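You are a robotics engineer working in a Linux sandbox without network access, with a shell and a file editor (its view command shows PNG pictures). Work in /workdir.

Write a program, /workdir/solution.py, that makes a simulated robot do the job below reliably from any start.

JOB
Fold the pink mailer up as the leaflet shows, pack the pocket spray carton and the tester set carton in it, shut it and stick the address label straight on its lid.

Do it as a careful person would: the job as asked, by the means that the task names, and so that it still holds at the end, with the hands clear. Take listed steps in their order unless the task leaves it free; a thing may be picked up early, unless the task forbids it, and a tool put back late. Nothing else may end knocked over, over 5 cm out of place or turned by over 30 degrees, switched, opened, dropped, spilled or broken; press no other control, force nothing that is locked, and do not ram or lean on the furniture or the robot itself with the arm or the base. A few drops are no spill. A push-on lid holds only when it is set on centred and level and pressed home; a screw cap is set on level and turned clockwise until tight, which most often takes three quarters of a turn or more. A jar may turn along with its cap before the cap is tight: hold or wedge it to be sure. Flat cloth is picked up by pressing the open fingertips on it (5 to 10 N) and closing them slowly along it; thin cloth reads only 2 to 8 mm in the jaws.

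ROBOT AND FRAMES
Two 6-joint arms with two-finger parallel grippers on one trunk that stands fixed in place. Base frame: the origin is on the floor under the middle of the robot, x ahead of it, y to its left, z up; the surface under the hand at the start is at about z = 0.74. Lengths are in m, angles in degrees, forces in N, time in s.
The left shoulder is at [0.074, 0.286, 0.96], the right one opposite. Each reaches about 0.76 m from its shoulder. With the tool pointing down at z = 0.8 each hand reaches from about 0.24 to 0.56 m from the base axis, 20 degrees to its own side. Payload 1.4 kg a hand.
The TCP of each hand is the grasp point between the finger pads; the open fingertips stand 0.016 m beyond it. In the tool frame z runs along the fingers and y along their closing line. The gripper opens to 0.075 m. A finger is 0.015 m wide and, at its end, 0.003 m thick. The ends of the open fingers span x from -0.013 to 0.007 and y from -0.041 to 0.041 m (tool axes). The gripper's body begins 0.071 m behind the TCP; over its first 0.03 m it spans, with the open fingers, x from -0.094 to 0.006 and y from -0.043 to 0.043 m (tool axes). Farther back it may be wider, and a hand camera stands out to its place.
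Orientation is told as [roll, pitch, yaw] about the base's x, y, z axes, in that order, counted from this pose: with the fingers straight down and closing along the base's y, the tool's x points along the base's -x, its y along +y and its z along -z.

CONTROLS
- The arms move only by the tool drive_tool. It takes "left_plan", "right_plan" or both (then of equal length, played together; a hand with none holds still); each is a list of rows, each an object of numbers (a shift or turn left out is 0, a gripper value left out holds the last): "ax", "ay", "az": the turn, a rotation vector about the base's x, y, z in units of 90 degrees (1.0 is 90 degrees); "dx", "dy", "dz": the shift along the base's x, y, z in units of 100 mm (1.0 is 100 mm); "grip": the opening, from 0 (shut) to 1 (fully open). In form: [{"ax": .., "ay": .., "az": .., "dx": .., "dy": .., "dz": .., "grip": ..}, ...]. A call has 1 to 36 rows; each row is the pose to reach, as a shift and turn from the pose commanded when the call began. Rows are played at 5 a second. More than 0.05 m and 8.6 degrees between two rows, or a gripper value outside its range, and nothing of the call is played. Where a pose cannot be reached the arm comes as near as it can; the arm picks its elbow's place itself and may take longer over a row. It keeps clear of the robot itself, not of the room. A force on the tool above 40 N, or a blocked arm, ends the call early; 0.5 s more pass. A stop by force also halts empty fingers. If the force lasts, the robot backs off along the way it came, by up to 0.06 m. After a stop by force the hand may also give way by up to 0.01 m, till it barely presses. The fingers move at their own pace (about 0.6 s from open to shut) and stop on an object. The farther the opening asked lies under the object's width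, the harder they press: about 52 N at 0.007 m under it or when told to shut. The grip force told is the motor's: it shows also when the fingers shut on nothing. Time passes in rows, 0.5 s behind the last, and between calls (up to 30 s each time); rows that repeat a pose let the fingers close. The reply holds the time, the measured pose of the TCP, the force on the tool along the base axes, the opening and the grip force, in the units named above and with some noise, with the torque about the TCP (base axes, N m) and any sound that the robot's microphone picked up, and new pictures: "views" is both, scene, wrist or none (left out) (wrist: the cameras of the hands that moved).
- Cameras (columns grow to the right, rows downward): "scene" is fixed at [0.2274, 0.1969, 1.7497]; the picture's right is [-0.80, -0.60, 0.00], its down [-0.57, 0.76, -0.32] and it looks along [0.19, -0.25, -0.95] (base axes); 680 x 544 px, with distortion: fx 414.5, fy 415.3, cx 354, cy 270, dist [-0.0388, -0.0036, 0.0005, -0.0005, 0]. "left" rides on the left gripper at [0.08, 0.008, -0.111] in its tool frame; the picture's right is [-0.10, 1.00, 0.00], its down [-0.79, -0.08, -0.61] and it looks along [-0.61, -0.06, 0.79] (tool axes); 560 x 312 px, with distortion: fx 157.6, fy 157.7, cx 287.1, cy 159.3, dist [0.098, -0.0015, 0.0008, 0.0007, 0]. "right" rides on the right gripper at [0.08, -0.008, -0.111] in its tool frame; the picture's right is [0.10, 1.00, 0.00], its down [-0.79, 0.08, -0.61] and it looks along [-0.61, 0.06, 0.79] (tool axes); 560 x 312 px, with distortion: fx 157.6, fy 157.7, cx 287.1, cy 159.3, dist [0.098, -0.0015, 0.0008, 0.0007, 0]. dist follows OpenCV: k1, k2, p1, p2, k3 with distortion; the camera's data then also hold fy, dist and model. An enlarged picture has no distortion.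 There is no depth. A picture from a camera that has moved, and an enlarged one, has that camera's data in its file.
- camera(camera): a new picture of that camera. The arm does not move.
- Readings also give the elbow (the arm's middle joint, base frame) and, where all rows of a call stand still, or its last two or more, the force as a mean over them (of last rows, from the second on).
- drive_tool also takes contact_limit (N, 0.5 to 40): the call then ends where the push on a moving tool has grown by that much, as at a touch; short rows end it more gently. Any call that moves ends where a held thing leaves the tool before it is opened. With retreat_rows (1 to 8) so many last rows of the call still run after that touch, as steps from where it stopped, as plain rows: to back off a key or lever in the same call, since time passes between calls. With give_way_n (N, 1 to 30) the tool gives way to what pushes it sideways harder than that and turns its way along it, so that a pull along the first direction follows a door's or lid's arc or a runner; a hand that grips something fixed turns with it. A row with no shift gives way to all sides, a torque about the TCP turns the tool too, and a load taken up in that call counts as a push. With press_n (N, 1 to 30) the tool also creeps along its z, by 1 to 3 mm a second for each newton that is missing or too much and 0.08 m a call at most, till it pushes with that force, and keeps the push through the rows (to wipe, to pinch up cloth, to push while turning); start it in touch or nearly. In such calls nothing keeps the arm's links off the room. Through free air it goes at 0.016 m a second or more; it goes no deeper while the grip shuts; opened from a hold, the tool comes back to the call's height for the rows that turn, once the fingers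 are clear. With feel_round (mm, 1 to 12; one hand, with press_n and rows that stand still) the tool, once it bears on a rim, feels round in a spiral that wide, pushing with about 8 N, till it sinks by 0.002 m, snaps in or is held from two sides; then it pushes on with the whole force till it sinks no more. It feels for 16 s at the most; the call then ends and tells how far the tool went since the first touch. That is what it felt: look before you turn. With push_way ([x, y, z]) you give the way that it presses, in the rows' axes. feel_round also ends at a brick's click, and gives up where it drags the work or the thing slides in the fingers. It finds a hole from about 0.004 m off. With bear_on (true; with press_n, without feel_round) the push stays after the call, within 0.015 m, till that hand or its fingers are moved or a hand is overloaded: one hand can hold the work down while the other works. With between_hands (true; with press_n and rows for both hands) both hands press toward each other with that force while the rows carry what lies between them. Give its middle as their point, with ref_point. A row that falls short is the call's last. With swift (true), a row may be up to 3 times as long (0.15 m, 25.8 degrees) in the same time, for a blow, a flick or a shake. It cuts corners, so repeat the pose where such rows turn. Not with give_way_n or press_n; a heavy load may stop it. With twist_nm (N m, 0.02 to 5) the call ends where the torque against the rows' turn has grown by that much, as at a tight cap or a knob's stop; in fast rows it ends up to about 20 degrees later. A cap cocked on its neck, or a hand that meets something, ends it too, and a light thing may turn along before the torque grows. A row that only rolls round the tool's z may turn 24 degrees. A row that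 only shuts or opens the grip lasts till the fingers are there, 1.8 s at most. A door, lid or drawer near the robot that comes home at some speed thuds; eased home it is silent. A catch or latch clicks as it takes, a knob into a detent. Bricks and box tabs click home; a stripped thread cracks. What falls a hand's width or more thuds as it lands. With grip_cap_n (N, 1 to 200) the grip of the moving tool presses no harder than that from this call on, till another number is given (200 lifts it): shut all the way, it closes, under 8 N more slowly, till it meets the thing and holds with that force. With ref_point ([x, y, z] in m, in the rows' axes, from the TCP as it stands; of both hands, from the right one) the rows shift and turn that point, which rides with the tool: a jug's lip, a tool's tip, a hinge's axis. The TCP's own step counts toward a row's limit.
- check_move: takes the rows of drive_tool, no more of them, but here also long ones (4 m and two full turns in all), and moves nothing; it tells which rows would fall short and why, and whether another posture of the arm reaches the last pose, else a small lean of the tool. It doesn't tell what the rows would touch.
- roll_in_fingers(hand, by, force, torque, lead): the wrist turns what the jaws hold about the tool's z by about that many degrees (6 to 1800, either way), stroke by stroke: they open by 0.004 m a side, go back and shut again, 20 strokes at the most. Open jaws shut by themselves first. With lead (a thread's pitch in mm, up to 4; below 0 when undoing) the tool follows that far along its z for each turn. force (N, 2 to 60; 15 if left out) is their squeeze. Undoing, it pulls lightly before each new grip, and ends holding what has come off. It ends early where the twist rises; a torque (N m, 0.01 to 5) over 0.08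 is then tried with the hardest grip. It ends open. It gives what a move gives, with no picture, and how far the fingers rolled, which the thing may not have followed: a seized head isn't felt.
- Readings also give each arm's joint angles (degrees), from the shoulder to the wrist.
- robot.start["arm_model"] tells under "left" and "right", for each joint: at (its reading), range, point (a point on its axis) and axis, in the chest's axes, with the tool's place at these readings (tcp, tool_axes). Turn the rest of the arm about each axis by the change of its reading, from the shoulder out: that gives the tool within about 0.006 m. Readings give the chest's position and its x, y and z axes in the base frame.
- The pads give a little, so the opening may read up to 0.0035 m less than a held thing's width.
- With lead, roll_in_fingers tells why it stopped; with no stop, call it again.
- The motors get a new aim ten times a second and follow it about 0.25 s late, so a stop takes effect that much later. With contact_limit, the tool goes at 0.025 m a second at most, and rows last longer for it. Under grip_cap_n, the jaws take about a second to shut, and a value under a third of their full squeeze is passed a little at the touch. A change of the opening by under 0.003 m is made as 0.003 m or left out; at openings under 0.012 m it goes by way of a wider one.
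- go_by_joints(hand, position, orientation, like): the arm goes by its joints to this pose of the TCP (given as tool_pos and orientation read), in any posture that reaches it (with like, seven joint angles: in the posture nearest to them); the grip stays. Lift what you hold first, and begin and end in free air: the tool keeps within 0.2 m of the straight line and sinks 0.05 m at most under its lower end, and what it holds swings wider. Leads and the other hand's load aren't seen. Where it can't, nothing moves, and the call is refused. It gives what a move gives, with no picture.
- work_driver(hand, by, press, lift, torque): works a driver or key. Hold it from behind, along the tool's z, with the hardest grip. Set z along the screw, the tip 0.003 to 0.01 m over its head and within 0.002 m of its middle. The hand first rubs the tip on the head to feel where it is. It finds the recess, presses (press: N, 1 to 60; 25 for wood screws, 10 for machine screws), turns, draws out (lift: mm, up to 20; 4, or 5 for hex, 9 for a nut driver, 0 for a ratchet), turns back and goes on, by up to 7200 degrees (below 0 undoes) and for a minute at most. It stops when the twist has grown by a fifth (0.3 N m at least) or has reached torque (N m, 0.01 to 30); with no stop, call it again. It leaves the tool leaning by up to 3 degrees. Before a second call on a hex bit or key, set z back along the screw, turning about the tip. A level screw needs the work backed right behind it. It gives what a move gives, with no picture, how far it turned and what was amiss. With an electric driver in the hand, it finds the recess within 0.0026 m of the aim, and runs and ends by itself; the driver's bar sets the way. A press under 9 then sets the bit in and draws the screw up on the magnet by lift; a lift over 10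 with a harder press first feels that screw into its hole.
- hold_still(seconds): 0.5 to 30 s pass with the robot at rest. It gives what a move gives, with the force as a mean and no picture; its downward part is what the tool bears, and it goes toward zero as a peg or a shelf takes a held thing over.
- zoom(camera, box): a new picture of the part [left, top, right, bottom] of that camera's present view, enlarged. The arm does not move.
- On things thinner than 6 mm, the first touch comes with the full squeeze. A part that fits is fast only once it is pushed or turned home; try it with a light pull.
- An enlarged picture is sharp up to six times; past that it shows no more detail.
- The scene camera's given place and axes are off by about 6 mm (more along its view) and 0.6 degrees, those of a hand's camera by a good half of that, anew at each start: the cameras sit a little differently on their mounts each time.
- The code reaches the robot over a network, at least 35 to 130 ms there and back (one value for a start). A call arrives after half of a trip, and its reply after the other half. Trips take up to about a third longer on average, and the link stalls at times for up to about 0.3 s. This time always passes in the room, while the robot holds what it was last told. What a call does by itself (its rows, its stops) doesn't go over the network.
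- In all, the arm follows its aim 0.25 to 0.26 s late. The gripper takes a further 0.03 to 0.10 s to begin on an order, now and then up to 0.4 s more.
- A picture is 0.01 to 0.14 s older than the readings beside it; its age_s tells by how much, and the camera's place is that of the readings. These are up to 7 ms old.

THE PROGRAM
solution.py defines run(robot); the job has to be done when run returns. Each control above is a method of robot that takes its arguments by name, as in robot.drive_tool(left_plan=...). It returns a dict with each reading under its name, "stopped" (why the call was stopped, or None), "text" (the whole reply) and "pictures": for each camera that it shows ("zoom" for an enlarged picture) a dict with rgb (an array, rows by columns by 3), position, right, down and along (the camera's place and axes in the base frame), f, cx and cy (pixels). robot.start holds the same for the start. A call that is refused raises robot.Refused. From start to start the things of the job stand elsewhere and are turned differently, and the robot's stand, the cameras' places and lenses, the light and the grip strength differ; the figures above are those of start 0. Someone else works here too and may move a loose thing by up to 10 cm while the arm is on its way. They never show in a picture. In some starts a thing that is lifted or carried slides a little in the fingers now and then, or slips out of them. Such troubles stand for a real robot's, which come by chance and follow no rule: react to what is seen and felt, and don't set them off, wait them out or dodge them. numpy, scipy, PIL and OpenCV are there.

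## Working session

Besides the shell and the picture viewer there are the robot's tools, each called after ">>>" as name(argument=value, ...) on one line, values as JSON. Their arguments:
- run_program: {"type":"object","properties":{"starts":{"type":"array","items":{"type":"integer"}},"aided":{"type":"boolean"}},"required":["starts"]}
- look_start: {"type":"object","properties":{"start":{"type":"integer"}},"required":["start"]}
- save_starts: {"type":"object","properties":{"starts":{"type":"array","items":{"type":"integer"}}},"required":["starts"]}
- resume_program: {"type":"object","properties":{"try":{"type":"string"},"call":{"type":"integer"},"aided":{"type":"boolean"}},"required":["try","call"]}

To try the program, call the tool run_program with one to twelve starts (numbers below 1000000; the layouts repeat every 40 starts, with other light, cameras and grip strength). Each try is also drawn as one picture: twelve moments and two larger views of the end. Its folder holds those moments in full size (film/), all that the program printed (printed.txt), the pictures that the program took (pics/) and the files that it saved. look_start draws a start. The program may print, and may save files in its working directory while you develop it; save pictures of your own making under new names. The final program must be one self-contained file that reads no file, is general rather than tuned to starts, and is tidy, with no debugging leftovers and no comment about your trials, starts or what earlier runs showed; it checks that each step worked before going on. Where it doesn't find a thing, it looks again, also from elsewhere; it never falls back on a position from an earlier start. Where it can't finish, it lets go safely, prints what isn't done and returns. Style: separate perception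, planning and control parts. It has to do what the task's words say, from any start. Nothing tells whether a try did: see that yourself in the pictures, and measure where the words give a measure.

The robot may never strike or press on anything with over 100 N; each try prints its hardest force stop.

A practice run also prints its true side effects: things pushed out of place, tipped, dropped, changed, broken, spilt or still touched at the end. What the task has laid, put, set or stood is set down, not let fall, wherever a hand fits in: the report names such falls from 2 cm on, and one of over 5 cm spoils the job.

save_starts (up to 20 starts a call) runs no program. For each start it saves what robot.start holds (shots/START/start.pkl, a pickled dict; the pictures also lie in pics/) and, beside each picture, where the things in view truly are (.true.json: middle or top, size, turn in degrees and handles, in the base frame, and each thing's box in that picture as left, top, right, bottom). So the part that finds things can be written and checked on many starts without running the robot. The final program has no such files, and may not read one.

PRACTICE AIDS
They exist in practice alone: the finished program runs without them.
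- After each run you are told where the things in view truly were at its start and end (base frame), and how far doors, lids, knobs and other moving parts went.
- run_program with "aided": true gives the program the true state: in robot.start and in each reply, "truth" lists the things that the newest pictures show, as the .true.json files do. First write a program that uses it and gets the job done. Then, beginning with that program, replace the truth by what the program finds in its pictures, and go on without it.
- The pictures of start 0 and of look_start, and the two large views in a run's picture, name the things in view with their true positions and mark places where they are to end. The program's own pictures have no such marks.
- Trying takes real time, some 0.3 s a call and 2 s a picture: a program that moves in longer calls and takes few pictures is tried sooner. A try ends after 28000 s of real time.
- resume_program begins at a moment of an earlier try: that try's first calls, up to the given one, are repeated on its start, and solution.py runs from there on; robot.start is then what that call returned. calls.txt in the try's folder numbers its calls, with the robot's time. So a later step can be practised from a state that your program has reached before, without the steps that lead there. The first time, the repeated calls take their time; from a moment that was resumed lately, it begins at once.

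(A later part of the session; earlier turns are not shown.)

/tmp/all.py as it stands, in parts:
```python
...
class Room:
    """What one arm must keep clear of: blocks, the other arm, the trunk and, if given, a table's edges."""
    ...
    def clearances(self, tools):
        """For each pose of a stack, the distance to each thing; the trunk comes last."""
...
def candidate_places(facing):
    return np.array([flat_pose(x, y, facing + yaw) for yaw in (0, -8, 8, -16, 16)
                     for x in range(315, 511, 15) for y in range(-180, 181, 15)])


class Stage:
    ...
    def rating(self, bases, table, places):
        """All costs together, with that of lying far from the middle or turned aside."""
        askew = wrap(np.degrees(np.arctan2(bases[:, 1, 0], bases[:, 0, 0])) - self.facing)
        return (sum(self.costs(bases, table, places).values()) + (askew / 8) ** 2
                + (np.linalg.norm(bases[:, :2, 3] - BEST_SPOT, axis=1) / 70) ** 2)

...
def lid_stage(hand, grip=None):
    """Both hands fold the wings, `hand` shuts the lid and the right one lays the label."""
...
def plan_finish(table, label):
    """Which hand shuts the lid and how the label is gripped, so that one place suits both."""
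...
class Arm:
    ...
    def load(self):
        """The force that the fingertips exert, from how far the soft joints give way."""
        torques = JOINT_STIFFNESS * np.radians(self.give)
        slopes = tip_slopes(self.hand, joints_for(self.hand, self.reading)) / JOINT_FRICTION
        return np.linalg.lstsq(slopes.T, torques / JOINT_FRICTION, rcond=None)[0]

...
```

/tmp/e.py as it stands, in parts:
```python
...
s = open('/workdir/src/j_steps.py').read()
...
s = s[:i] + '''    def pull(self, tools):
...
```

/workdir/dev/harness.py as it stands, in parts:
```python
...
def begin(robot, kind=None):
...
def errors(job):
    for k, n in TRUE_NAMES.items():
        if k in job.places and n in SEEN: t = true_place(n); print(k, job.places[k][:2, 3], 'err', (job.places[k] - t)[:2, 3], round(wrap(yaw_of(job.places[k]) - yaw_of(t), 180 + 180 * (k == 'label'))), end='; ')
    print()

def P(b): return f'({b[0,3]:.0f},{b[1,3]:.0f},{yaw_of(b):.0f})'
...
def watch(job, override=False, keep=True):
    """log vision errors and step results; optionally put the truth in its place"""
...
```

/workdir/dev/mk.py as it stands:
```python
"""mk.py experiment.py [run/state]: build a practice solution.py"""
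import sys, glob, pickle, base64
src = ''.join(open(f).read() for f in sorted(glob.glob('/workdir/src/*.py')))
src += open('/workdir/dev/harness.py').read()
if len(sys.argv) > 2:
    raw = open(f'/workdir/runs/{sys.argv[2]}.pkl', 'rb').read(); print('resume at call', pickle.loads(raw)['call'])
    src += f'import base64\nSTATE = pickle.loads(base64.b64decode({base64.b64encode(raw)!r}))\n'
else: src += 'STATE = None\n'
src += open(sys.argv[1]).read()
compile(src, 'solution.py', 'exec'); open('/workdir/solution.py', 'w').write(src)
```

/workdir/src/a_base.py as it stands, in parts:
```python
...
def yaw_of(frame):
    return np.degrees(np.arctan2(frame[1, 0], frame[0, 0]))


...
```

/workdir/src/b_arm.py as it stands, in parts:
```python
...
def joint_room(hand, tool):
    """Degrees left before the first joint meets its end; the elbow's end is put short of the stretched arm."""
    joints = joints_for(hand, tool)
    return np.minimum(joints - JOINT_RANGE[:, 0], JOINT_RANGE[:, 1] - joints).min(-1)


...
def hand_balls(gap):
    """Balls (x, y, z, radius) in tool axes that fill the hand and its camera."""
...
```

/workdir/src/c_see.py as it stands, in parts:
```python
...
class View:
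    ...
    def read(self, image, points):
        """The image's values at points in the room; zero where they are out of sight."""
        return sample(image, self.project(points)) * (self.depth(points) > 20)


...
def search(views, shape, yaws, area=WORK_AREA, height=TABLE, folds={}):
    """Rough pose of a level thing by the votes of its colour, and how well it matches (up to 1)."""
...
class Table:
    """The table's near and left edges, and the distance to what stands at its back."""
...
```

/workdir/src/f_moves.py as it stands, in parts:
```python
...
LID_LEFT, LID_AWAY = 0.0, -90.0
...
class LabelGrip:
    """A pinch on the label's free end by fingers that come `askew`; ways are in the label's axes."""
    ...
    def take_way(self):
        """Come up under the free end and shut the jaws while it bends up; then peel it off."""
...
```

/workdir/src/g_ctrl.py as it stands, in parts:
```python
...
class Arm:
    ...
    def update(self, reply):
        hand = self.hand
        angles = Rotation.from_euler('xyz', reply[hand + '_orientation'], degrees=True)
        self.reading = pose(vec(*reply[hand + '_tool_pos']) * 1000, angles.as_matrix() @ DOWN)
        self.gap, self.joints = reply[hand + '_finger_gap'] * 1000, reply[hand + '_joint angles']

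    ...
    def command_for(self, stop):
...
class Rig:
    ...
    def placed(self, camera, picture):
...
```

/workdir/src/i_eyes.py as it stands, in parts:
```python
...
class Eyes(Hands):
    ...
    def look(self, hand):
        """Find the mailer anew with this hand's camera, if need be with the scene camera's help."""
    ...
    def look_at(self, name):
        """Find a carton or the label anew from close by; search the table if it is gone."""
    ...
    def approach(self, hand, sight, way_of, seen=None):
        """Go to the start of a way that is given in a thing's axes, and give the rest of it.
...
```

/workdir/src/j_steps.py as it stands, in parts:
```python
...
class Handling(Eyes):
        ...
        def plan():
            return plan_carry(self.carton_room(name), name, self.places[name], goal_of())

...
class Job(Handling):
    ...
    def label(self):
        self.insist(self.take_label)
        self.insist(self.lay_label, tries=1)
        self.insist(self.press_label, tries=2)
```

```bash
cd /workdir; cat src/h_job.py; sed -n '/def shut(self)/,$p' src/j_steps.py; cat src/e_plan.py
```

```text
# ============================================================== control: the job

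FULL_GRIP = 200


class Hands:
    """Moves of the two hands about the mailer and the other things."""

    def __init__(self, robot):
        self.rig = Rig(robot)
        self.base = None
        self.folds = {}
        self.table = None
        self.places = {}
        self.holds = {}

    def move(self, ways, **options):
        require(self.rig.move(ways, **options), 'a hand was stopped on its way')

    def go(self, hand, *stops, **options):
        self.move({hand: list(stops)}, **options)

    def obstacles(self, *left_out):
        blocks = [thing_block(name, place) for name, place in self.places.items() if name not in left_out]
        return blocks + [self.table] * (self.table is not None)

    def room(self, hand, gap=FULL_GAP):
        other = self.rig[OTHER[hand]]
        blocks = [TABLE_TOP, *self.obstacles()]
        if self.base is not None:
            blocks += mailer_blocks(self.base, self.folds)
        return Room(hand, self.rig[hand].balls(gap), blocks, arm_balls(
            other.hand, other.aim.tool[None], np.vstack([GUARD_BALL, hand_balls(other.gap)])),
            self.table if len(self.rig[hand].cargo) else None)

    def travel(self, hand, goal):
        """Through free air to a stop."""
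        arm = self.rig[hand]
        gap = arm.aim.gap if goal.gap is None or len(arm.cargo) else goal.gap
        room = self.room(hand, max(gap, arm.gap))
        best = np.inf, None
        for path in plan_travel(room, arm.aim.tool, goal.tool)[:6]:
            gaps = np.interp(range(len(path)), (len(path) * 0.3, len(path) * 0.7), (arm.aim.gap, gap))
            way = [Stop(tool, opening, speed=190) for tool, opening in zip(path, gaps)] + [Stop(goal.tool, gap)]
            best = min(best, (self.rig.would_miss(hand, way), way), key=lambda option: option[0])
            if best[0] == 0:
                break
        require(best[0] < SHORTFALL, f'the {hand} hand cannot get where it is needed')
        self.go(hand, *best[1], **({} if len(arm.cargo) else {'grip_cap_n': FULL_GRIP}))
        self.rig.confirm_command(hand)
        arm.learn_sag()

    def park(self, *hands):
        for hand in hands:
            self.let_go(hand)
            goal = plan_rest(hand, self.rig.scene_place)
            if np.linalg.norm((self.rig[hand].aim.tool - goal)[:3, 3]) > 5:
                self.travel(hand, Stop(goal))

    def play(self, hand, way, **options):
        self.go(hand, *(stop.placed(self.base) for stop in way), **options)

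    def work(self, hand, way, **options):
        """Go to the start of a way that is given in the mailer's axes and follow it."""
        self.travel(hand, way[0].placed(self.base))
        self.play(hand, way[1:], **options)

    def back_off(self, hand, shift):
        """Ease the push, then draw back."""
        here = Stop(self.rig[hand].tool)
        self.go(hand, here, here.moved(shift))

    def let_go(self, hand):
        """Free the mailer from a hand that pinches it or presses on it."""
        if hand in self.holds:
            place, way_back = self.holds.pop(hand)
            here = Stop(self.rig[hand].tool)
            self.go(hand, here, *[here.but(gap=44, rest=0.4)] * (place in GRIPS),
                    here.moved(self.base[:3, :3] @ way_back, speed=100))

    def stand_clear(self):
        """Take the load off both hands, free them and park them."""
        for hand in HANDS:
            arm = self.rig[hand]
            arm.cargo = NO_BALLS
            with suppress(Failure):
                cramped = Room(hand, hand_balls(arm.gap), []).clearances(arm.tool[None]).min() < 30
                steeper = about(arm.tip, (0, 15, 0)) @ pose(UP * arm.gap / 6) if cramped else np.eye(4)
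                self.go(hand, Stop(steeper @ arm.tool))
                pinches = arm.aim.gap < arm.gap - 0.5
                if hand not in self.holds and (pinches or self.room(hand).clearances(arm.tool[None]).min() < 5):
                    self.go(hand, Stop(gap=min(arm.gap + 14, FULL_GAP), rest=0.4))
                    self.back_off(hand, UP * 15 - arm.tool[:3, 2] * 50)
        for hand in HANDS * 2:
            with suppress(Failure):
                self.park(hand)

    def insist(self, step, *details, tries=3):
        """Do a step, which checks its own result, until it has worked."""
        for attempt in range(1, tries + 1):
            try:
                return step(*details)
            except Failure:
                if attempt == tries:
                    raise
                self.stand_clear()
    def shut(self):
        hand, self.label_grip = plan_finish(self.table, self.places['label'])
        self.insist(self.bring, lid_stage(hand, self.label_grip), OTHER[hand], 'tuck')
        self.insist(self.fold_wing, hand)
        self.insist(self.fold_wing, OTHER[hand])
        self.insist(self.fold_tuck, hand)
        self.insist(self.shut_lid, hand, tries=5)

    def label(self):
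        self.insist(self.take_label)
        self.insist(self.lay_label, tries=1)
        self.insist(self.press_label, tries=2)


# ============================================================== planning: room to move

MARGIN = 22.0
GUARD_BALL = (-44, 0, -75, 58)
RESTING_JOINTS = [(-40, 5, 98, 72, 90, 0), (-100, 5, 104, 66, 90, 0), (-100, 30, 71, 74, 90, 0)]


class Block:
    """A box in the room; `frame` is at its middle."""

    def __init__(self, frame, size):
        self.frame, self.size = frame, vec(*size)

    @classmethod
    def standing(cls, place, size):
        return cls(place @ pose(UP * size[2] / 2), size)

    def distance(self, points):
        beyond = abs(apply(inverse(self.frame), points)) - self.size / 2
        return np.linalg.norm(np.maximum(beyond, 0), axis=-1) + np.minimum(beyond.max(-1), 0)


class Trunk(Block):
    """The robot's stand and shoulders, with the gap that it keeps from them."""

    def distance(self, points):
        shoulder = np.linalg.norm(abs(points) - (41, 300, 964), axis=-1) - 78
        return np.minimum(super().distance(points), shoulder)


TABLE_TOP = Block(pose((500, 0, TABLE - 200)), (3000, 3000, 400))
TRUNK = Trunk(pose((0, 0, 660)), (320, 1200, 390))


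def mailer_blocks(base, folds):
    blocks = []
    for name, frame in panel_frames(base, folds).items():
        low, high = PANELS[name].outline.min(0), PANELS[name].outline.max(0)
        blocks.append(Block(frame @ pose((low + high) / 2), high - low + UP * CARD))
    return blocks


def thing_block(name, place):
    """A carton's block, or for the label that of its feeder."""
    if name == 'label':
        return Block.standing(place @ pose((0, FEEDER_BEHIND_LABEL, -FEEDER[2])), FEEDER)
    return Block.standing(place, CARTONS[name])


class Room:
    """What one arm must keep clear of: blocks, the other arm, the trunk and, if given, a table's edges."""

    def __init__(self, hand, on_hand, blocks, other=None, table=None):
        self.hand, self.blocks, self.other, self.table = hand, blocks, other, table
        self.on_hand = np.vstack([GUARD_BALL, on_hand])

    def clearances(self, tools):
        """For each pose of a stack, the distance to each thing; the trunk comes last."""
        centres, radii = arm_balls(self.hand, tools, self.on_hand)
        found = [(block.distance(centres[:, 1:]) - radii[1:]).min(1) for block in self.blocks]
        if self.other:
            spans = np.linalg.norm(centres[:, :, None] - self.other[0][0], axis=-1)
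            found.append((spans - radii[:, None] - self.other[1]).min((1, 2)))
        if self.table:
            found.append(self.table.inset(apply(tools, TIP)) / 2)
        found.append((TRUNK.distance(centres) - radii).min(1))
        return np.stack(found, 1)


def by_joints(hand, corners):
    """Tool poses close together on straight lines in joint space through the corners."""
    joints = [corners[0]]
    for start, end in zip(corners, corners[1:]):
        tips = apply(tool_pose(hand, [start, end]), TIP)
        count = int(max(abs(end - start).max() / 6.5, np.linalg.norm(tips[1] - tips[0]) / 32)) + 1
        joints += list(np.linspace(start, end, count + 1)[1:])
    return tool_pose(hand, joints)


def ways_out(hand, tool, height):
    """Joint-space corners of a few ways from a pose up to a height over the table."""
    tip, ways = apply(tool, TIP), []
    for aside in (vec(0, 0, 0), tool[:3, 2] * -60, vec(-70, 0, 0), vec(-20, SIDE[hand] * 100, 0)):
        rise = max(0.0, TABLE + height - tip[2] - aside[2])
        shifts = [aside + UP * rise * part for part in np.linspace(0, 1, int(rise / 55) + 2)]
        joints = joints_for(hand, np.array([pose(shift) @ tool for shift in shifts]))
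        corners = [joints_for(hand, tool), *within_range(joints, 5)]
        ways.append([corner for k, corner in enumerate(corners)
                     if k == 0 or abs(corner - corners[k - 1]).max() > 0.01])
    return ways


def plan_travel(room, start, goal):
    """Paths of tool poses from start to goal, the clear and short ones first."""
    hand, options = room.hand, []
    ends = room.clearances(np.array([start, goal]))
    for height in (0, 60, 110, 180, 260):
        for out in ways_out(hand, start, height):
            for back in ways_out(hand, goal, height):
                path = by_joints(hand, out + back[::-1])
                steps = np.linalg.norm(np.diff(apply(path, [TIP, WRIST]), axis=0), axis=2).max(1)
                gone = np.append(0, np.cumsum(steps))[:, None]
                needed = np.minimum(np.minimum(ends[0] + gone / 6, ends[1] + (gone[-1] - gone) / 6),
                                    MARGIN) - 3
                lacks = np.maximum(needed - room.clearances(path), 0).max(0)
                lack = lacks.max() + 3 * lacks[-1]
                options.append((lack * 200 + gone[-1, 0], lack, path[1:]))
        if sum(lack == 0 for _, lack, _ in options) >= 3:
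            break
    return [path for _, _, path in sorted(options, key=lambda option: option[0])]


def plan_rest(hand, eye):
    """A pose for the idle arm in which it hides little of the table from a camera at `eye`."""
    rays = np.array([unit(spot - eye) for spot in level_grid((230, -280), (560, 300), 40, TABLE).reshape(-1, 3)])

    def hidden(tool):
        centres, radii = whole_arm_balls(hand, tool, hand_balls(FULL_GAP))
        return (np.linalg.norm(np.cross(centres - eye, rays[:, None]), axis=2) < radii).any(1).mean()

    tools = tool_pose(hand, RESTING_JOINTS)
    return tools[np.argmin([hidden(tool) + 0.1 * k for k, tool in enumerate(tools)])]
```

```bash
cd /workdir; cat src/g_ctrl.py; cat dev/x4.py; cat dev/harness.py 2>/dev/null | head -120; ls dev
```

```text
# ============================================================== control

ROWS_PER_SECOND = 5
ROWS_PER_CALL = 36
JOINT_STIFFNESS = vec(80, 80, 80, 10, 10, 10)
UNSEEN_GIVE = 0.1
MOST_GIVE = 15
MOST_LAG = 102
TURN_SPEED = 36
SHORTFALL = 0.035
NO_BALLS = np.zeros((0, 4))


def missed_by(text):
    return max(map(float, re.findall(r'short by ([\d.]+) m', text)), default=0)


class Arm:
    """One arm: what its motors read, what it was told, and how far both are from the truth."""

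    def __init__(self, hand):
        self.hand = hand
        self.offsets = np.zeros(6)
        self.mount = np.zeros(6)
        self.sag = np.zeros(6)
        self.cargo = NO_BALLS
        self.reading = self.joints = self.gap = self.command = self.aim = None
        self.command_guessed = False

    def balls(self, gap):
        """The balls in tool axes that fill the hand and what it carries."""
        return np.vstack([hand_balls(gap), self.cargo])

    def update(self, reply):
        hand = self.hand
        angles = Rotation.from_euler('xyz', reply[hand + '_orientation'], degrees=True)
        self.reading = pose(vec(*reply[hand + '_tool_pos']) * 1000, angles.as_matrix() @ DOWN)
        self.gap, self.joints = reply[hand + '_finger_gap'] * 1000, reply[hand + '_joint angles']

    def relax(self):
        """Take the measured pose as the commanded one, as the robot roughly does after a stop."""
        self.command, self.command_guessed = self.reading, self.aim is not None
        self.aim = Stop(self.tool, self.aim.gap if self.aim else min(self.gap, FULL_GAP))

    def fall_short(self, by):
        """The robot has held its command back by so many millimetres, but does not tell which way."""
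        shift, swing = (self.command - self.reading)[:3, 3], turn_of((self.command @ inverse(self.reading))[:3, :3])
        part = max(0, 1 - by / max(np.linalg.norm(shift), 1))
        self.command = pose(self.reading[:3, 3] + shift * part, turn(swing * part) @ self.reading[:3, :3])
        self.aim, self.command_guessed = Stop(self.tool, self.aim.gap, self.aim.push * part), True

    def recalibrate(self, offsets, mount):
        self.offsets, self.mount = offsets, mount
        self.aim = self.commanded_stop()

    def commanded_stop(self):
        """Where the command that stands takes the hand in free air."""
        return Stop(self.shifted(self.command, self.offsets - self.sag), self.aim.gap)

    def learn_sag(self, rate=0.6):
        """In free air, what the joints lag behind their aim is made up for from now on."""
        if joint_room(self.hand, self.reading) > 2:
            self.sag = np.clip(self.sag + rate * self.give, -2, 2)

    def shifted(self, tool, offsets):
        joints = joints_for(self.hand, tool)
        return tool_pose(self.hand, joints + offsets) @ inverse(tool_pose(self.hand, joints)) @ tool

    @property
    def give(self):
        """How far the joints lie behind their command because of a load."""
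        return joints_for(self.hand, self.command) - joints_for(self.hand, self.reading) - self.sag

    @property
    def tool(self):
        return self.shifted(self.reading, self.offsets - UNSEEN_GIVE * self.give)

    @property
    def tip(self):
        return apply(self.tool, TIP)

    @property
    def lag(self):
        """How far the fingertips are from where they were sent."""
        return apply(self.aim.tool, TIP) - self.tip

    def push_for(self, shift):
        """The added force that moves the fingertips by `shift` under an unchanged load."""
        slopes = tip_slopes(self.hand, joints_for(self.hand, self.reading))
        return np.linalg.solve(slopes / JOINT_STIFFNESS @ slopes.T, shift / 1000)

    def command_for(self, stop):
        joints, give = joints_for(self.hand, stop.tool), 0
        if stop.push.any():
            slopes = tip_slopes(self.hand, joints)
            give = np.degrees(stop.push @ slopes / JOINT_STIFFNESS) * (1 + UNSEEN_GIVE)
            lag = 1000 * np.linalg.norm(slopes @ np.radians(give))
            give /= max(1, np.linalg.norm(give) / MOST_GIVE, lag / MOST_LAG)
        return self.shifted(stop.tool, nearest_in_range(self.hand, joints + give + self.sag - self.offsets) - joints)

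    @staticmethod
    def rows_for(first, last):
        """How many rows the robot needs, with a margin, for the way between two commands."""
        return max(np.linalg.norm((last - first)[:3, 3]) / 42,
                   np.linalg.norm(turn_of(last[:3, :3] @ first[:3, :3].T)) / 7.8)

    def leg(self, here, there, fewest):
        """The stops that lead from one to the other, one for each row."""
        start, end = apply(here.tool, TIP), apply(there.tool, TIP)
        swing = turn_of(there.tool[:3, :3] @ here.tool[:3, :3].T)
        count = int(np.ceil(max(
            ROWS_PER_SECOND * np.linalg.norm(end - start) / there.speed,
            ROWS_PER_SECOND * np.linalg.norm(swing) / TURN_SPEED, np.linalg.norm(there.push - here.push) / 3,
            self.rows_for(self.command_for(here), self.command_for(there)), fewest) - 0.01))
        rows = [Stop(tip_at(start + (end - start) * part, turn(swing * part) @ here.tool[:3, :3]),
                     here.gap + (there.gap - here.gap) * part, here.push + (there.push - here.push) * part)
                for part in np.arange(1, count + 1) / count]
        return rows + rows[-1:] * round(there.rest * ROWS_PER_SECOND)

    def legs(self, stops, least=None):
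        """For each stop, the rows that lead there, no fewer than `least` says."""
        here, legs = self.aim, []
        for stop, fewest in zip(stops, least or [1] * len(stops)):
            there = stop.but(tool=here.tool if stop.tool is None else stop.tool,
                             gap=here.gap if stop.gap is None else stop.gap)
            legs.append(self.leg(here, there, fewest))
            here = there
        mismatch = self.rows_for(self.command, self.command_for(self.aim))
        if mismatch > 0.1:
            legs[0][:0] = self.leg(self.commanded_stop(), self.aim.but(speed=200), mismatch)
        return legs

    def plan(self, rows):
        """The rows as drive_tool takes them."""
        keys = ('dx', 'dy', 'dz', 'ax', 'ay', 'az', 'grip')
        plan, swing = [], vec(0, 0, 0)
        for row in rows:
            command = self.command_for(row)
            before, swing = swing, turn_of(command[:3, :3] @ self.command[:3, :3].T)
            if np.linalg.norm(swing - before) > 180:
                swing = swing - 360 * unit(swing)
            values = *(command - self.command)[:3, 3] / 100, *swing / 90, np.clip(row.gap / FULL_GAP, 0, 1)
            plan.append(dict(zip(keys, map(float, values))))
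        return plan


class Rig:
    """Both arms and the cameras, in true millimetres."""

    def __init__(self, robot):
        self.robot = robot
        self.arms = {hand: Arm(hand) for hand in HANDS}
        self.scene_place = vec(*robot.start['pictures']['scene']['position']) * 1000
        self.scene_error = np.eye(4)
        self.gains = {camera: white_balance(picture['rgb'])
                      for camera, picture in robot.start['pictures'].items()}
        self.heard = ''
        self.take(robot.start)
        for arm in self.arms.values():
            arm.relax()

    def __getitem__(self, hand):
        return self.arms[hand]

    def take(self, reply):
        for hand, arm in self.arms.items():
            if hand + '_tool_pos' in reply:
                arm.update(reply)
        self.heard += reply['text']
        return reply

    def move(self, ways, in_step=False, resumes=6, **options):
        """Play each hand's stops, `in_step` stop by stop; False if that was cut short."""
        least = None
        if in_step:
            least = [max(map(len, pair)) for pair in zip(*(self[hand].legs(ways[hand]) for hand in HANDS))]
        rows = {hand: sum(self[hand].legs(stops, least), []) for hand, stops in ways.items()}
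        count = max(map(len, rows.values()))
        rows = {hand: way + way[-1:] * (count - len(way)) for hand, way in rows.items()}
        for first in range(0, count, ROWS_PER_CALL):
            plans = {hand + '_plan': self[hand].plan(way[first:first + ROWS_PER_CALL])
                     for hand, way in rows.items()}
            try:
                reply = self.take(self.robot.drive_tool(**plans, **options))
            except self.robot.Refused:
                return False
            text, stopped = reply['text'], reply['stopped']
            cut = re.search(r'(?:stopped in|the arm can:) row (\d+)', stopped or text)
            played = min(count, first + (int(cut[1]) if cut else ROWS_PER_CALL))
            for hand, way in rows.items():
                self[hand].aim, self[hand].command = way[played - 1], self[hand].command_for(way[played - 1])
            if cut or stopped:
                rest = {hand: rows.get(hand, [])[played:] or [arm.aim] for hand, arm in self.arms.items()}
                short = missed_by(text)
                for hand, arm in self.arms.items():
                    if stopped:
                        arm.relax()
                    elif hand + ' hand out of reach' in text:
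                        arm.fall_short(short * 1000)
                if not stopped and played == count:
                    return short < SHORTFALL
                harmless = 'held thing left' in stopped if stopped else short < SHORTFALL
                return harmless and resumes > 0 and self.move(rest, resumes=resumes - 1, **options)
        return True

    def confirm_command(self, hand):
        """In free air, give the command outright if it is only guessed at or the joints belie it."""
        arm = self[hand]
        if (arm.command_guessed or abs(arm.give + arm.sag).max() > 1.5) and joint_room(hand, arm.command) > 5:
            angles = Rotation.from_matrix(arm.command[:3, :3] @ DOWN.T).as_euler('xyz', degrees=True)
            with suppress(self.robot.Refused):
                self.take(self.robot.go_by_joints(hand=hand, position=(arm.command[:3, 3] / 1000).tolist(),
                                                  orientation=angles.tolist(), like=list(arm.joints)))
                arm.command_guessed = False

    def would_miss(self, hand, stops):
        """By how many metres the robot would keep the hand from these stops."""
        picked = stops[::-(len(stops) // ROWS_PER_CALL + 1)][::-1]
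        try:
            text = self.robot.check_move(**{hand + '_plan': self[hand].plan(picked)})['text']
        except self.robot.Refused:
            return 0.001
        return max(0.001, missed_by(text)) if 'fall short' in text else 0

    def view(self, camera, box=None):
        """A new picture, placed where its camera truly is as far as that is known."""
        if box is None:
            picture = self.robot.camera(camera=camera)['pictures'][camera]
        else:
            picture = self.robot.zoom(camera=camera, box=[int(b) for b in box])['pictures']['zoom']
        return self.placed(camera, picture)

    def placed(self, camera, picture):
        view = View(picture, self.gains[camera])
        if camera == 'scene':
            view.frame = self.scene_error @ view.told
        else:
            arm = self[camera]
            view.hand, view.reading, view.gap = camera, arm.reading, arm.gap
            view.frame = camera_place(view, arm.tool, arm.mount)
        for hand, arm in self.arms.items():
            view.hide_behind(*whole_arm_balls(hand, arm.tool, arm.balls(arm.gap)))
        return view

    def place_again(self, view):
        """Put an earlier picture where the newest calibration says that it was taken."""
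        if view.hand:
            arm = self[view.hand]
            view.frame = camera_place(view, arm.shifted(view.reading, arm.offsets), arm.mount)
        else:
            view.frame = self.scene_error @ view.told
def run(robot):
    job = begin(robot); watch(job); OPT['verbose'] = True
    job.look('right')
    way = job.approach('right', lambda: job.look_at('label'), job.label_grip.take_way)
    arm = job.rig['right']
    def clear(tool, gap):
        c, r = arm_balls('right', tool[None], hand_balls(gap)); d = TRUNK.distance(c)[0] - r; k = d.argmin()
        return f'{d[k]:.0f} ball{k} at {c[0, k].round()} r{r[k]:.0f}'
    print('here', clear(arm.tool, arm.gap), 'cmd', clear(arm.command, arm.gap), 'reading', clear(arm.reading, arm.gap))
    for s in way[:6]: print('stop', s.gap, clear(s.tool, s.gap), '| cmd', clear(arm.command_for(s), s.gap), job.rig.would_miss('right', [s]))
    print(job.rig.robot.check_move(right_plan=arm.plan(sum(arm.legs(way[:3]), [])))['text'][:900])
    snap(job, 'right'); v = job.rig.view('scene'); cv2.imwrite('scene.png', v.rgb[..., ::-1])


import pickle, time, sys
np.set_printoptions(precision=1, suppress=True, linewidth=220)
OUT = []; LAST = {}; KNOWN = {}; SEEN = {}; OPT = dict(split=(), quiet=False)
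NAMES = {'pink mailer ' + k: v for k, v in {'front wall': 'front', 'back wall': 'back', 'lid': 'lid', 'tuck flap': 'tuck', **{f'{s} {a}': b + m for s, m in (('left', '-'), ('right', '+')) for a, b in (('front ear', 'front ear'), ('back ear', 'back ear'), ('outer wall', 'outer'), ('wall top', 'top'), ('inner wall', 'inner'), ('lid wing', 'wing'))}}.items()}
SHORT = {'front': 'F', 'back': 'B', 'lid': 'L', 'tuck': 'T', **{a + m: b + m for m in '+-' for a, b in (('front ear', 'fe'), ('back ear', 'be'), ('outer', 'o'), ('top', 't'), ('inner', 'i'), ('wing', 'w'))}}
def log(line, show=False):
    open('log.txt', 'a').write(line + '\n')
    if show or OPT.get('verbose'): print(line)
def note(*a):
    print(*[round(float(x), 2) if isinstance(x, (float, np.floating)) else x for x in a])
def absorb(t):
    if t is None: return
    LAST['truth'] = t = t['things'] if isinstance(t, dict) else t
    SEEN.update({x['name']: x for x in t}); KNOWN.update({NAMES[x['name']]: x['now'] for x in t if x['name'] in NAMES})
def angles(every=False):
    was = LAST.setdefault('shown', {}); o = []
    for k, v in sorted(KNOWN.items()):
        if abs(v - was.get(k, 0)) >= 1.5 or (every and abs(v) > 1.5): o.append(f'{SHORT[k]}={v:.0f}'); was[k] = v
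    return ' '.join(o)
def true_place(name):
    t = SEEN[name]; return LAST.get('gauge', np.eye(4)) @ flat_pose(t['centre'][0] * 1000, t['centre'][1] * 1000, t['yaw'])
def true_base(): return true_place('pink mailer')
class Spy:
    def __init__(s, robot): s.robot = robot; s.start = robot.start; s.Refused = robot.Refused; s.n = 0; absorb(robot.start.get('truth'))
    def __getattr__(s, name):
        def call(**kw):
            r = getattr(s.robot, name)(**kw); s.n += 1
            absorb(r.get('truth') or None)
            if 'time_s' in r: LAST['t'] = r['time_s']
            ex = [l for l in r['text'].split('\n') if l and not l.startswith(('left_', 'right_', 'chest', 'time_s', 'left joints', 'right joints', 'truth', 'stops so far'))]
            if r.get('stopped'): OUT.append(f'!!STOP@{s.n + (STATE["call"] if STATE else 0)}(' + r['stopped'][:70] + ')')
            elif name == 'check_move':
                if 'short' in r['text']: OUT.append('check(' + r['text'][r['text'].find('(') + 1:][:40] + f' {missed_by(r["text"])})'); open('checks.txt', 'a').write(r['text'] + '\n')
            elif ex and name not in ('camera', 'zoom'): OUT.append('!(' + ';'.join(e.replace('out of reach, approached as far as the arm can', 'short')[:70] for e in ex) + ')')
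            return r
        return call
def st(job, tag, *hands):
    aided = LAST.get('truth') is not None
    if aided: [job.rig.robot.camera(camera=c) for c in (*hands[:1], 'scene')]
    base = np.eye(4) if job.base is None else job.base; inv = inverse(base); out = ''
    def I(v): return '[' + ' '.join(str(int(round(x))) for x in v) + ']'
    for h in hands:
        a = job.rig[h]; out += f' {h[0]}{I(apply(inv, a.tip))} lag{I(inv[:3,:3] @ a.lag)} F{I(inv[:3,:3] @ a.load)} g{a.gap:.0f}'
    if aided and 'pink mailer' in SEEN and job.base is not None:
        m = SEEN['pink mailer']; out += f' box{I(apply(inv, true_base()[:3, 3] + UP * (m["centre"][2] * 1000 - 741)))}y{wrap(yaw_of(true_base()) - yaw_of(base)):.0f}' + (f't{m["tilt"]}' if m['tilt'] else '')
    print(f'{tag}:{out} {angles()}')
def save(job, name):
    r = job.rig
    d = dict(arms={h: dict(sag=r[h].sag, offsets=r[h].offsets, mount=r[h].mount, command=r[h].command, aim=(r[h].aim.tool, r[h].aim.gap, r[h].aim.push)) for h in HANDS},
             known=KNOWN, seen=SEEN, scene_error=r.scene_error, scene_place=r.scene_place, call=r.robot.n + (STATE['call'] if STATE else 0),
             heard='click' * ('click' in r.heard), gains=r.gains, table=job.table and vars(job.table),
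             job={k: v for k, v in job.__dict__.items() if k not in ('rig', 'survey', 'scene', 'table', 'overviews', 'label_grip', 'dbg') and not callable(v)})
    if job.label_grip: g = job.label_grip; d['grip'] = (g.slope, g.askew, g.flip)
    pickle.dump(d, open(name + '.pkl', 'wb')); log(f"[{name} {d['call']}]")
def trace(job, *names):
    """print the state after these methods; ways of steps named in OPT['split'] stop by stop"""
    for name in names:
        def wrapped(*a, _f=getattr(job, name), _n=name, **k):
            hands = [h for h in a[:1] if isinstance(h, str) and h in HANDS]
            if _n == 'let_go' and a[0] not in job.holds: return
            try: return _f(*a, **k)
            finally: st(job, ' '.join([_n] + [x for x in a[1:] if isinstance(x, str)]), *hands)
        setattr(job, name, wrapped)
def slowly(job, hand, way, marks=None, tag=''):
    job.travel(hand, way[0].placed(job.base))
    for k, s in enumerate(way[1:], 1):
        job.play(hand, [s])
        if (marks is None and s.rest) or (marks and k in marks) or k == len(way) - 1: st(job, f'{tag}{k}', hand)
def begin(robot, kind=None):
    spy = Spy(robot)
    if STATE:
        spy.start = dict(spy.hold_still(seconds=0.5)); spy.start['pictures'] = {'scene': spy.camera(camera='scene')['pictures']['scene']}
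    job = (kind or globals().get('Job', Eyes))(spy)
    if STATE:
        for h in HANDS: job.rig[h].__dict__.update(STATE['arms'][h]); job.rig[h].aim = Stop(*job.rig[h].aim)
        job.rig.scene_error = STATE['scene_error']; job.rig.gains = STATE['gains']; job.rig.heard = STATE.get('heard', ''); job.__dict__.update(STATE['job']); job.overviews = []
        if 'grip' in STATE: job.label_grip = LabelGrip(*STATE['grip'])
        if STATE['table']: job.table = Table.__new__(Table); job.table.__dict__.update(STATE['table'])
        KNOWN.update(STATE.get('known', {})); SEEN.update(STATE.get('seen', {}))
        LAST['gauge'] = getattr(job, 'gauge', np.eye(4)); angles()
    job.scene = job.rig.placed('scene', spy.start['pictures']['scene']); job.overviews = job.overviews or [job.scene]
    return job
SNAPS = []
def snap(job, cam='scene', size=150, box=None):
    if cam == 'scene': v = job.rig.view('scene', job.scene.box_round(apply(job.base, [(a * size, b * size, c) for a in (-1, 1) for b in (-1, 1) for c in (0, 100)])))
    else: v = job.rig.view(cam, box)
    h = 270; SNAPS.append(cv2.resize(v.rgb, (v.rgb.shape[1] * h // v.rgb.shape[0], h), interpolation=cv2.INTER_AREA))
    rows, row = [], []
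    for im in SNAPS:
        if sum(i.shape[1] for i in row) + im.shape[1] > 1100: rows.append(row); row = []
        row.append(im)
    rows = [np.hstack(r) for r in rows + [row]]; w = max(r.shape[1] for r in rows)
    cv2.imwrite('snaps.png', np.vstack([np.pad(r, ((0, 0), (0, w - r.shape[1]), (0, 0))) for r in rows])[..., ::-1])
    return v
def set_gauge(job):
    job.rig.view('scene'); LAST['gauge'] = np.eye(4); job.gauge = LAST['gauge'] = job.base @ inverse(true_base())
TRUE_NAMES = dict(spray='pocket spray carton', tester='tester set carton', label='address label')
def cheat(job):
    job.rig.view('scene'); job.base = true_base(); job.folds.update(KNOWN)
def errors(job):
    for k, n in TRUE_NAMES.items():
        if k in job.places and n in SEEN: t = true_place(n); print(k, job.places[k][:2, 3], 'err', (job.places[k] - t)[:2, 3], round(wrap(yaw_of(job.places[k]) - yaw_of(t), 180 + 180 * (k == 'label'))), end='; ')
    print()

def P(b): return f'({b[0,3]:.0f},{b[1,3]:.0f},{yaw_of(b):.0f})'
def verr(job, names=()):
    if LAST.get('truth') is None or 'pink mailer' not in SEEN: return ''
    e = inverse(true_base()) @ job.base
    return f'<{e[0,3]:.0f},{e[1,3]:.0f},{yaw_of(e):.0f}' + ''.join(f' {SHORT[k]}{v:.0f}/{KNOWN[k]:.0f}' for k, v in job.folds.items() if k in KNOWN and (k in names or abs(v - KNOWN[k]) > (14 if k[:3] in ('top', 'inn') else 8))) + '>'
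def watch(job, override=False, keep=True):
    """log vision errors and step results; optionally put the truth in its place"""
    aided = LAST.get('truth') is not None; last = []; out = OUT; G = globals()
    def calls(): return job.rig.robot.n + (STATE['call'] if STATE else 0)
    def flush(show=False):
        o = []
        for x in out:
            x = x.replace("the arm would meet the robot's bo", 'BO').replace('the arm would meet the other arm', 'OTHER')
            key = re.sub(r'row \d+', '', x)[:22]
dry.py
e1.py
e2.py
ed.py
env.py
harness.py
hv.py
lay.py
lg.py
lib0.py
mk.py
mont.py
off.py
rect.py
state.py
vb.py
vb2.py
vb3.py
vb4.py
x1.py
x2.py
x3.py
x4.py
x5.py
x6.py
x7.py
```

```bash
cd /workdir; sed -n '/def take_label(self)/,/def get_ready/p' src/j_steps.py; grep -n "def approach" -A32 src/i_eyes.py; cat runs/204*/printed.txt | head -40; grep -n "def hand_balls" -A16 src/b_arm.py
```

```text
    def take_label(self):
        self.look('right')
        self.go('right', *self.approach('right', lambda: self.look_at('label'), self.label_grip.take_way))
        require(agreement([self.rig.view('right')], SHAPES['label'], self.places['label']) < 0.15,
                'the label is still on the feeder')

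    def lay_label(self):
        arm, way = self.rig['right'], [stop.placed(LABEL_SPOT) for stop in self.label_grip.lay_way()]
        arm.cargo = self.label_grip.label_balls()
        hover, *rest = self.approach_mailer('right', lambda: way, True)
        arm.cargo = NO_BALLS
        self.go('right', hover)
        shift = self.look_at_hovering_label()
        self.go('right', *(stop.moved(shift) for stop in [hover, *rest]))

    def press_label(self):
        self.go('right', *self.approach('right', self.look_at_lid, smooth_way))
        label = self.look_at_lid()[1]
        require(on_lid(inverse(self.base) @ label), 'the label does not lie straight on the lid')

    def get_ready(self):
187:    def approach(self, hand, sight, way_of, seen=None):
188-        """Go to the start of a way that is given in a thing's axes, and give the rest of it.
189-
190-        `sight` looks at the thing, unless it was just `seen`, and again if it seems moved on arrival."""
191-        before = None
192-        for _ in range(4):
193-            shape, place, folds = seen or sight()
194-            way = way_of()
195-            self.travel(hand, way[0].placed(place))
196-            view = self.rig.view(hand)
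197-            if (before is not None and apart(before, place) < 6) or not was_moved([view], shape, place, folds):
198-                if shape is not MAILER:
199-                    closer, agreed = refine_with_height(view, shape, place, 14, 4)
200-                    place = closer if agreed > 40 else place
201-                return [stop.placed(place) for stop in way[1:]]
202-            before, seen = place, None
203-        raise Failure('a thing does not lie still')
204-
205:    def approach_mailer(self, hand, way_of, looked=False):
206-        seen = (MAILER, self.base, self.folds) if looked else None
207-        return self.approach(hand, lambda: self.look(hand), way_of, seen)
here 9 ball9 at [ 179. -386.  868.] r14 cmd 13 ball5 at [ 182. -363.  863.] r11 reading 12 ball5 at [ 182. -364.  862.] r11
stop 75.0 -2 ball13 at [ 174. -394.  833.] r16 | cmd 1 ball13 at [ 177. -392.  836.] r16 0.023
stop 75.0 15 ball13 at [ 191. -387.  833.] r16 | cmd 17 ball13 at [ 193. -384.  836.] r16 0
stop 26 16 ball27 at [ 191. -400.  860.] r16 | cmd 19 ball13 at [ 195. -384.  850.] r16 0.019
stop 12 14 ball27 at [ 189. -401.  862.] r16 | cmd 18 ball27 at [ 193. -398.  865.] r16 0.018
stop 0 14 ball27 at [ 189. -401.  865.] r16 | cmd 19 ball27 at [ 192. -399.  868.] r16 0.017
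stop 0.0 26 ball27 at [ 193. -399.  880.] r16 | cmd 30 ball27 at [ 197. -396.  883.] r16 0
right hand would fall short: row 5, 6, 7, 8, 9, 15 (row 5: the arm would meet the robot's body; short by 0.006 m and 0.0 degrees; no clear posture reaches the last pose from here; it does with the tool turned by [-8.0, 8.0, 10.0] degrees about the base axes)
105:def hand_balls(gap):
106-    """Balls (x, y, z, radius) in tool axes that fill the hand and its camera."""
107-    finger = [(1, 12, 5.5), (-3, 0, 8), (-4, -15, 11), (-22, -16, 10), (-8, -36, 14),
108-              (-36, -36, 14), (-9, -55, 16), (-42, -55, 16), (-78, -55, 15)]
109-    wide = max(43, gap / 2 + 28) - 15
110-    return np.array(
111-        [(x, s * (gap / 2 + radius * (0.4 - z / 110)), z, radius)
112-         for x, z, radius in finger for s in (1, -1)]
113-        + [(x, y, -73, 16) for x in (-80, -56, -32, -8) for y in (-wide, 0, wide)]
114-        + [(-44, 0, -105, 31), (-44, 0, -132, 31), (*WRIST, 46),
115-           (25, 0, -100, 12), (55, 0, -112, 12), (85, 0, -118, 24)])
116-
117-
118-def arm_balls(hand, tools, on_hand):
119-    """For a stack of tool poses, the centres and radii of balls that fill hand and forearm."""
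120-    knee, end, motor, _ = arm_places(hand, joints_for(hand, tools))
121-    forearm = end[:, None] + (knee - end)[:, None] * np.linspace(0, 1, 6)[:, None]
```

```bash
cd /workdir; cat > dev/x4.py <<'E'
def run(robot):
    job = begin(robot); watch(job); OPT['verbose'] = False
    job.look('right')
    way = job.approach('right', lambda: job.look_at('label'), job.label_grip.take_way)
    arm = job.rig['right']; label = job.places['label']; print(P(label), label[2, 3]); errors(job)
    for askew in (-15, -30, -45, -52, -60, -68):
        for slope in (55, 65, 75, 85):
            g = LabelGrip(slope, askew, 1); way = [s.placed(label) for s in g.take_way()]
            cl = [Room('right', hand_balls(s.gap), []).clearances(arm.command_for(s)[None]).min() for s in way]
            t = robot.check_move(right_plan=arm.plan(way))['text']
            m = re.search(r'fall short: row ([\d, ]+) \(row \d+: (.{0,24}).*?short by ([\d.]+)', t)
            print(askew, slope, np.round(cl[1:7]).astype(int), 'j', round(joint_room('right', np.array([s.tool for s in way])).min()), m.groups() if m else 'ok')
E
python dev/mk.py dev/x4.py 203_start124/s22
```

```text
resume at call 502
```

>>> resume_program(try="203_start124", call=502, aided=true)

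```text
start 124: the program ran to its end; ended at 1026 s after 43 calls; force stops 0; side effects: none; picture: runs/205_start124/film.png
truly, at the start (base frame, m): pink mailer middle [0.289, 0.006, 0.741], turned -83.0 degrees; pocket spray carton middle [0.242, 0.289, 0.749], turned -132.0 degrees; pink mailer inside top [0.293, 0.006, 0.742], turned -83.0 degrees; tester set carton middle [0.52, 0.275, 0.748], turned 1.0 degrees; address label middle [0.23, -0.312, 0.815], turned -67.0 degrees; pink mailer left inner wall middle [0.266, 0.184, 0.741], turned to 0.0 degrees (shut 90.0, open 0.0); pink mailer left wall top middle [0.27, 0.153, 0.741], turned to -0.0 degrees (shut 90.0, open 0.0); pink mailer left back ear middle [0.354, 0.121, 0.741], turned to 0.0 degrees (shut 90.0, open 0.0); pink mailer left outer wall middle [0.274, 0.121, 0.741], turned to -0.0 degrees (shut 90.0, open 0.0); pink mailer left lid wing middle [0.436, 0.124, 0.741], turned to 0.0 degrees (shut 90.0, open 0.0); pink mailer right front ear middle [0.224, -0.11, 0.741], turned to -0.0 degrees (shut 90.0, open 0.0); pink mailer right outer wall middle [0.303, -0.11, 0.741], turned to -0.0 degrees (shut 90.0, open 0.0); pink mailer left front ear middle [0.197, 0.102, 0.741], turned to -0.0 degrees (shut 90.0, open 0.0); pink mailer right wall top middle [0.307, -0.142, 0.741], turned to -0.0 degrees (shut 90.0, open 0.0); pink mailer front wall middle [0.209, -0.004, 0.741], turned to 0.0 degrees (shut 90.0, open 0.0); pink mailer right inner wall middle [0.311, -0.173, 0.741], turned to -0.0 degrees (shut 90.0, open 0.0)
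truly, at the end (base frame, m): pink mailer middle [0.356, -0.001, 0.741], turned -83.0 degrees; address label middle [0.23, -0.312, 0.815], turned -67.0 degrees; label feeder middle [0.27, -0.295, 0.777], turned -67.0 degrees; pink mailer right wall top middle [0.366, -0.085, 0.8], turned to 94.1 degrees (shut 90.0, open 0.0); pink mailer right outer wall middle [0.367, -0.088, 0.771], turned to 89.6 degrees (shut 90.0, open 0.0); pink mailer right inner wall middle [0.366, -0.082, 0.771], turned to 85.2 degrees (shut 90.0, open 0.0); pink mailer front wall middle [0.305, -0.008, 0.77], turned to 89.3 degrees (shut 90.0, open 0.0); pink mailer tuck flap middle [0.307, -0.008, 0.769], turned to 88.1 degrees (shut 90.0, open 0.0); pink mailer lid middle [0.356, -0.001, 0.798], turned to 91.5 degrees (shut 90.0, open 0.0); pink mailer back wall middle [0.406, 0.005, 0.771], turned to 91.0 degrees (shut 90.0, open 0.0); pink mailer left lid wing middle [0.347, 0.071, 0.777], turned to 102.1 degrees (shut 90.0, open 0.0); pink mailer left wall top middle [0.345, 0.082, 0.8], turned to 83.6 degrees (shut 90.0, open 0.0); pink mailer left inner wall middle [0.345, 0.079, 0.772], turned to 95.6 degrees (shut 90.0, open 0.0)
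truly, parts that move: pink mailer left inner wall turns from 90 (shut) to 0 (open) degrees: 0 at the start, 0 to 95.6 on the way, 95.6 at the end; pink mailer left wall top turns from 90 (shut) to 0 (open) degrees: -0 at the start, -0 to 83.6 on the way, 83.6 at the end; pink mailer left back ear turns from 90 (shut) to 0 (open) degrees: 0 at the start, 0 to 0 on the way, 0 at the end; pink mailer left outer wall turns from 90 (shut) to 0 (open) degrees: -0 at the start, -0 to 89.6 on the way, 89.6 at the end; pink mailer left lid wing turns from 90 (shut) to 0 (open) degrees: 0 at the start, 0 to 102.1 on the way, 102.1 at the end; pink mailer right front ear turns from 90 (shut) to 0 (open) degrees: -0 at the start, -0 to -0 on the way, -0 at the end; pink mailer right outer wall turns from 90 (shut) to 0 (open) degrees: -0 at the start, -0 to 89.6 on the way, 89.6 at the end; pink mailer left front ear turns from 90 (shut) to 0 (open) degrees: -0 at the start, -0 to -0 on the way, -0 at the end
(228,-317,-67) 815.0
label [ 227.9 -317.2] err [-6.2 -3.5] 1; 
-15 55 [-28 -14 -23 -25 -26 -24] j 22 ('1, 2, 3, 4, 5, 6, 7, 8, 9', 'the arm would meet the r', '0.008')
-15 65 [-16  -2  -6  -8  -9  -3] j 24 ('2, 3, 4, 5, 6, 7', 'the arm would meet the r', '0.046')
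-15 75 [-4  8 15 13 12 21] j 27 ('2, 4, 5, 6', 'the arm would meet the r', '0.017')
-15 85 [ 2 18 23 25 24 41] j 23 ('5, 6', 'the arm would meet the r', '0.004')
-30 55 [-17   0   2   1   1   3] j 23 ('1, 2, 3, 4, 5, 6, 7, 8', 'the arm would meet the r', '0.002')
-30 65 [-8  8 10  9  9 19] j 22 ('2, 3, 4, 5, 6', 'the arm would meet the r', '0.027')
-30 75 [-2 14 18 16 16 28] j 19 ('2, 4, 5, 6', 'the arm would meet the r', '0.009')
-30 85 [ 7 23 26 24 23 37] j 16 ok
-45 55 [-1 15 16 14 14 21] j 12 ('2, 3, 4, 5, 6, 7', 'the arm would meet the r', '0.046')
-45 65 [ 3 19 21 20 19 25] j 12 ('2, 4, 5, 6, 7', 'the arm would meet the r', '0.023')
-45 75 [ 6 23 25 23 22 31] j 11 ('5, 6', 'the arm would meet the r', '0.004')
-45 85 [11 27 29 26 25 36] j 9 ok
-52 55 [ 6 22 23 22 22 26] j 7 ('2, 3, 4, 5, 6, 7', 'the arm would meet the r', '0.046')
-52 65 [ 8 24 26 25 24 30] j 7 ('6', 'the arm would meet the r', '0.004')
-52 75 [10 27 29 27 26 33] j 7 ok
-52 85 [13 30 31 28 27 36] j 5 ok
-60 55 [12 29 31 30 30 33] j 1 ok
-60 65 [13 29 31 31 31 36] j 2 ok
-60 75 [14 31 33 31 30 37] j 2 ok
-60 85 [14 30 32 30 29 38] j 0 ok
-68 55 [19 35 37 38 38 41] j -4 ok
-68 65 [18 34 36 37 37 42] j -4 ok
-68 75 [16 33 35 35 34 41] j -4 ok
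-68 85 [14 31 33 31 30 39] j -4 ok
```

```bash
cd /workdir; cat dev/env.py; cat > /tmp/t1.py <<'E'
exec(open('/workdir/dev/env.py').read())
import glob, pickle, time, sys
seen = {}
for f in sorted(glob.glob('/workdir/runs/*_start*/s1[0-9].pkl')):
    n = int(f.split('_start')[1].split('/')[0]) % 40
    seen[n] = f
def one(n):
    d = pickle.load(open(seen[n], 'rb'))
    if not d.get('table'): return ''
    table = Table.__new__(Table); table.__dict__.update(d['table']); label = d['job']['places']['label']
    t = time.process_time(); hand, g = plan_finish(table, label); t = time.process_time() - t
    way = [s.placed(label) for s in g.take_way()]; tools = np.array([s.tool for s in way])
    bases = candidate_places(LID_AWAY); r = lid_stage(hand, g).rating(bases, table, {'label': label})
    return f"{n} ({label[0,3]:.0f},{label[1,3]:.0f},{yaw_of(label):.0f}) {hand} {g.slope} {g.askew} {g.flip} trunk {Room('right', hand_balls(30), []).clearances(tools).min():.0f} j {joint_room('right', tools).min():.0f} rating {r.min():.1f} t {t:.1f}"
from multiprocessing import Pool
with Pool(4) as p: print('\n'.join(p.map(one, sorted(seen))))
E
nproc; time python /tmp/t1.py
```

```text
import glob
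exec(''.join(open(f).read() for f in sorted(glob.glob('/workdir/src/*.py'))))
np.set_printoptions(precision=1, suppress=True, linewidth=220)
2
0 (468,-381,-116) left 60 0 -1 trunk 147 j 48 rating 0.0 t 8.1
1 (482,-410,-56) right 60 -15 1 trunk 169 j 16 rating 5.2 t 7.4
2 (385,-298,-103) left 60 0 -1 trunk 94 j 27 rating 0.0 t 8.2
3 (429,-401,-121) left 60 0 -1 trunk 131 j 40 rating 0.0 t 7.2
4 (230,-316,-67) left 65 -45 1 trunk 17 j 12 rating 1.3 t 7.6
5 (354,-239,-92) left 60 0 -1 trunk 77 j 22 rating 0.1 t 7.2
6 (455,-349,-72) left 60 15 -1 trunk 111 j 14 rating 0.7 t 8.1
7 (433,-368,-95) left 60 0 -1 trunk 111 j 29 rating 0.0 t 7.1
8 (392,-377,-65) left 60 -30 1 trunk 145 j 16 rating 1.9 t 5.0
9 (272,-264,-78) left 70 0 -1 trunk 15 j 12 rating 0.1 t 7.4
10 (419,-334,-90) left 60 0 -1 trunk 99 j 28 rating 0.0 t 4.9
11 (319,-286,-90) left 60 0 -1 trunk 32 j 10 rating 0.0 t 7.7
12 (529,-338,-74) left 60 0 -1 trunk 154 j 11 rating 0.0 t 5.6
13 (464,-282,-56) left 60 -30 1 trunk 170 j 16 rating 1.9 t 7.8
14 (459,-268,-81) left 60 0 -1 trunk 125 j 30 rating 0.0 t 5.4
15 (314,-313,-104) left 60 0 -1 trunk 41 j 13 rating 0.0 t 7.1
16 (463,-323,-105) left 60 0 -1 trunk 139 j 44 rating 0.0 t 10.2
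17 (407,-323,-127) left 60 0 -1 trunk 124 j 43 rating 0.0 t 6.2
18 (282,-254,-88) left 65 0 -1 trunk 21 j 13 rating 0.0 t 10.5
19 (365,-264,-88) left 60 0 -1 trunk 70 j 20 rating 0.0 t 6.6
20 (464,-346,-81) left 60 0 -1 trunk 125 j 17 rating 0.0 t 10.0
21 (406,-271,-64) left 60 0 -1 trunk 86 j 10 rating 0.0 t 7.2
22 (363,-384,-114) left 60 0 -1 trunk 81 j 23 rating 0.0 t 9.7
23 (438,-360,-106) left 60 0 -1 trunk 124 j 37 rating 0.0 t 6.1
24 (400,-334,-60) left 60 -30 1 trunk 156 j 17 rating 1.9 t 7.4
25 (364,-314,-83) left 60 0 -1 trunk 55 j 15 rating 0.0 t 5.4
real	2m47.755s
user	2m43.657s
sys	2m18.478s
```

```bash
cd /workdir; cp -r src src_old4; python - <<'E'
exec(open('/workdir/dev/ed.py').read())
f='f_places.py'
import inspect
print(open('/workdir/dev/ed.py').read())
E
```

```text
def sub(f,a,b):
    f='/workdir/src/'+f if '/' not in f else f
    s=open(f).read(); assert s.count(a)==1,(f,a,s.count(a)); open(f,'w').write(s.replace(a,b))
def cut(f,a,b,new=''):
    """replace from marker a up to marker b (None: end of file)"""
    f='/workdir/src/'+f if '/' not in f else f
    s=open(f).read(); assert s.count(a)==1,(f,a,s.count(a)); i=s.index(a); j=len(s) if b is None else s.index(b,i+1)
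    open(f,'w').write(s[:i]+new+s[j:])
def add(f,new): open('/workdir/src/'+f,'a').write(new)
```

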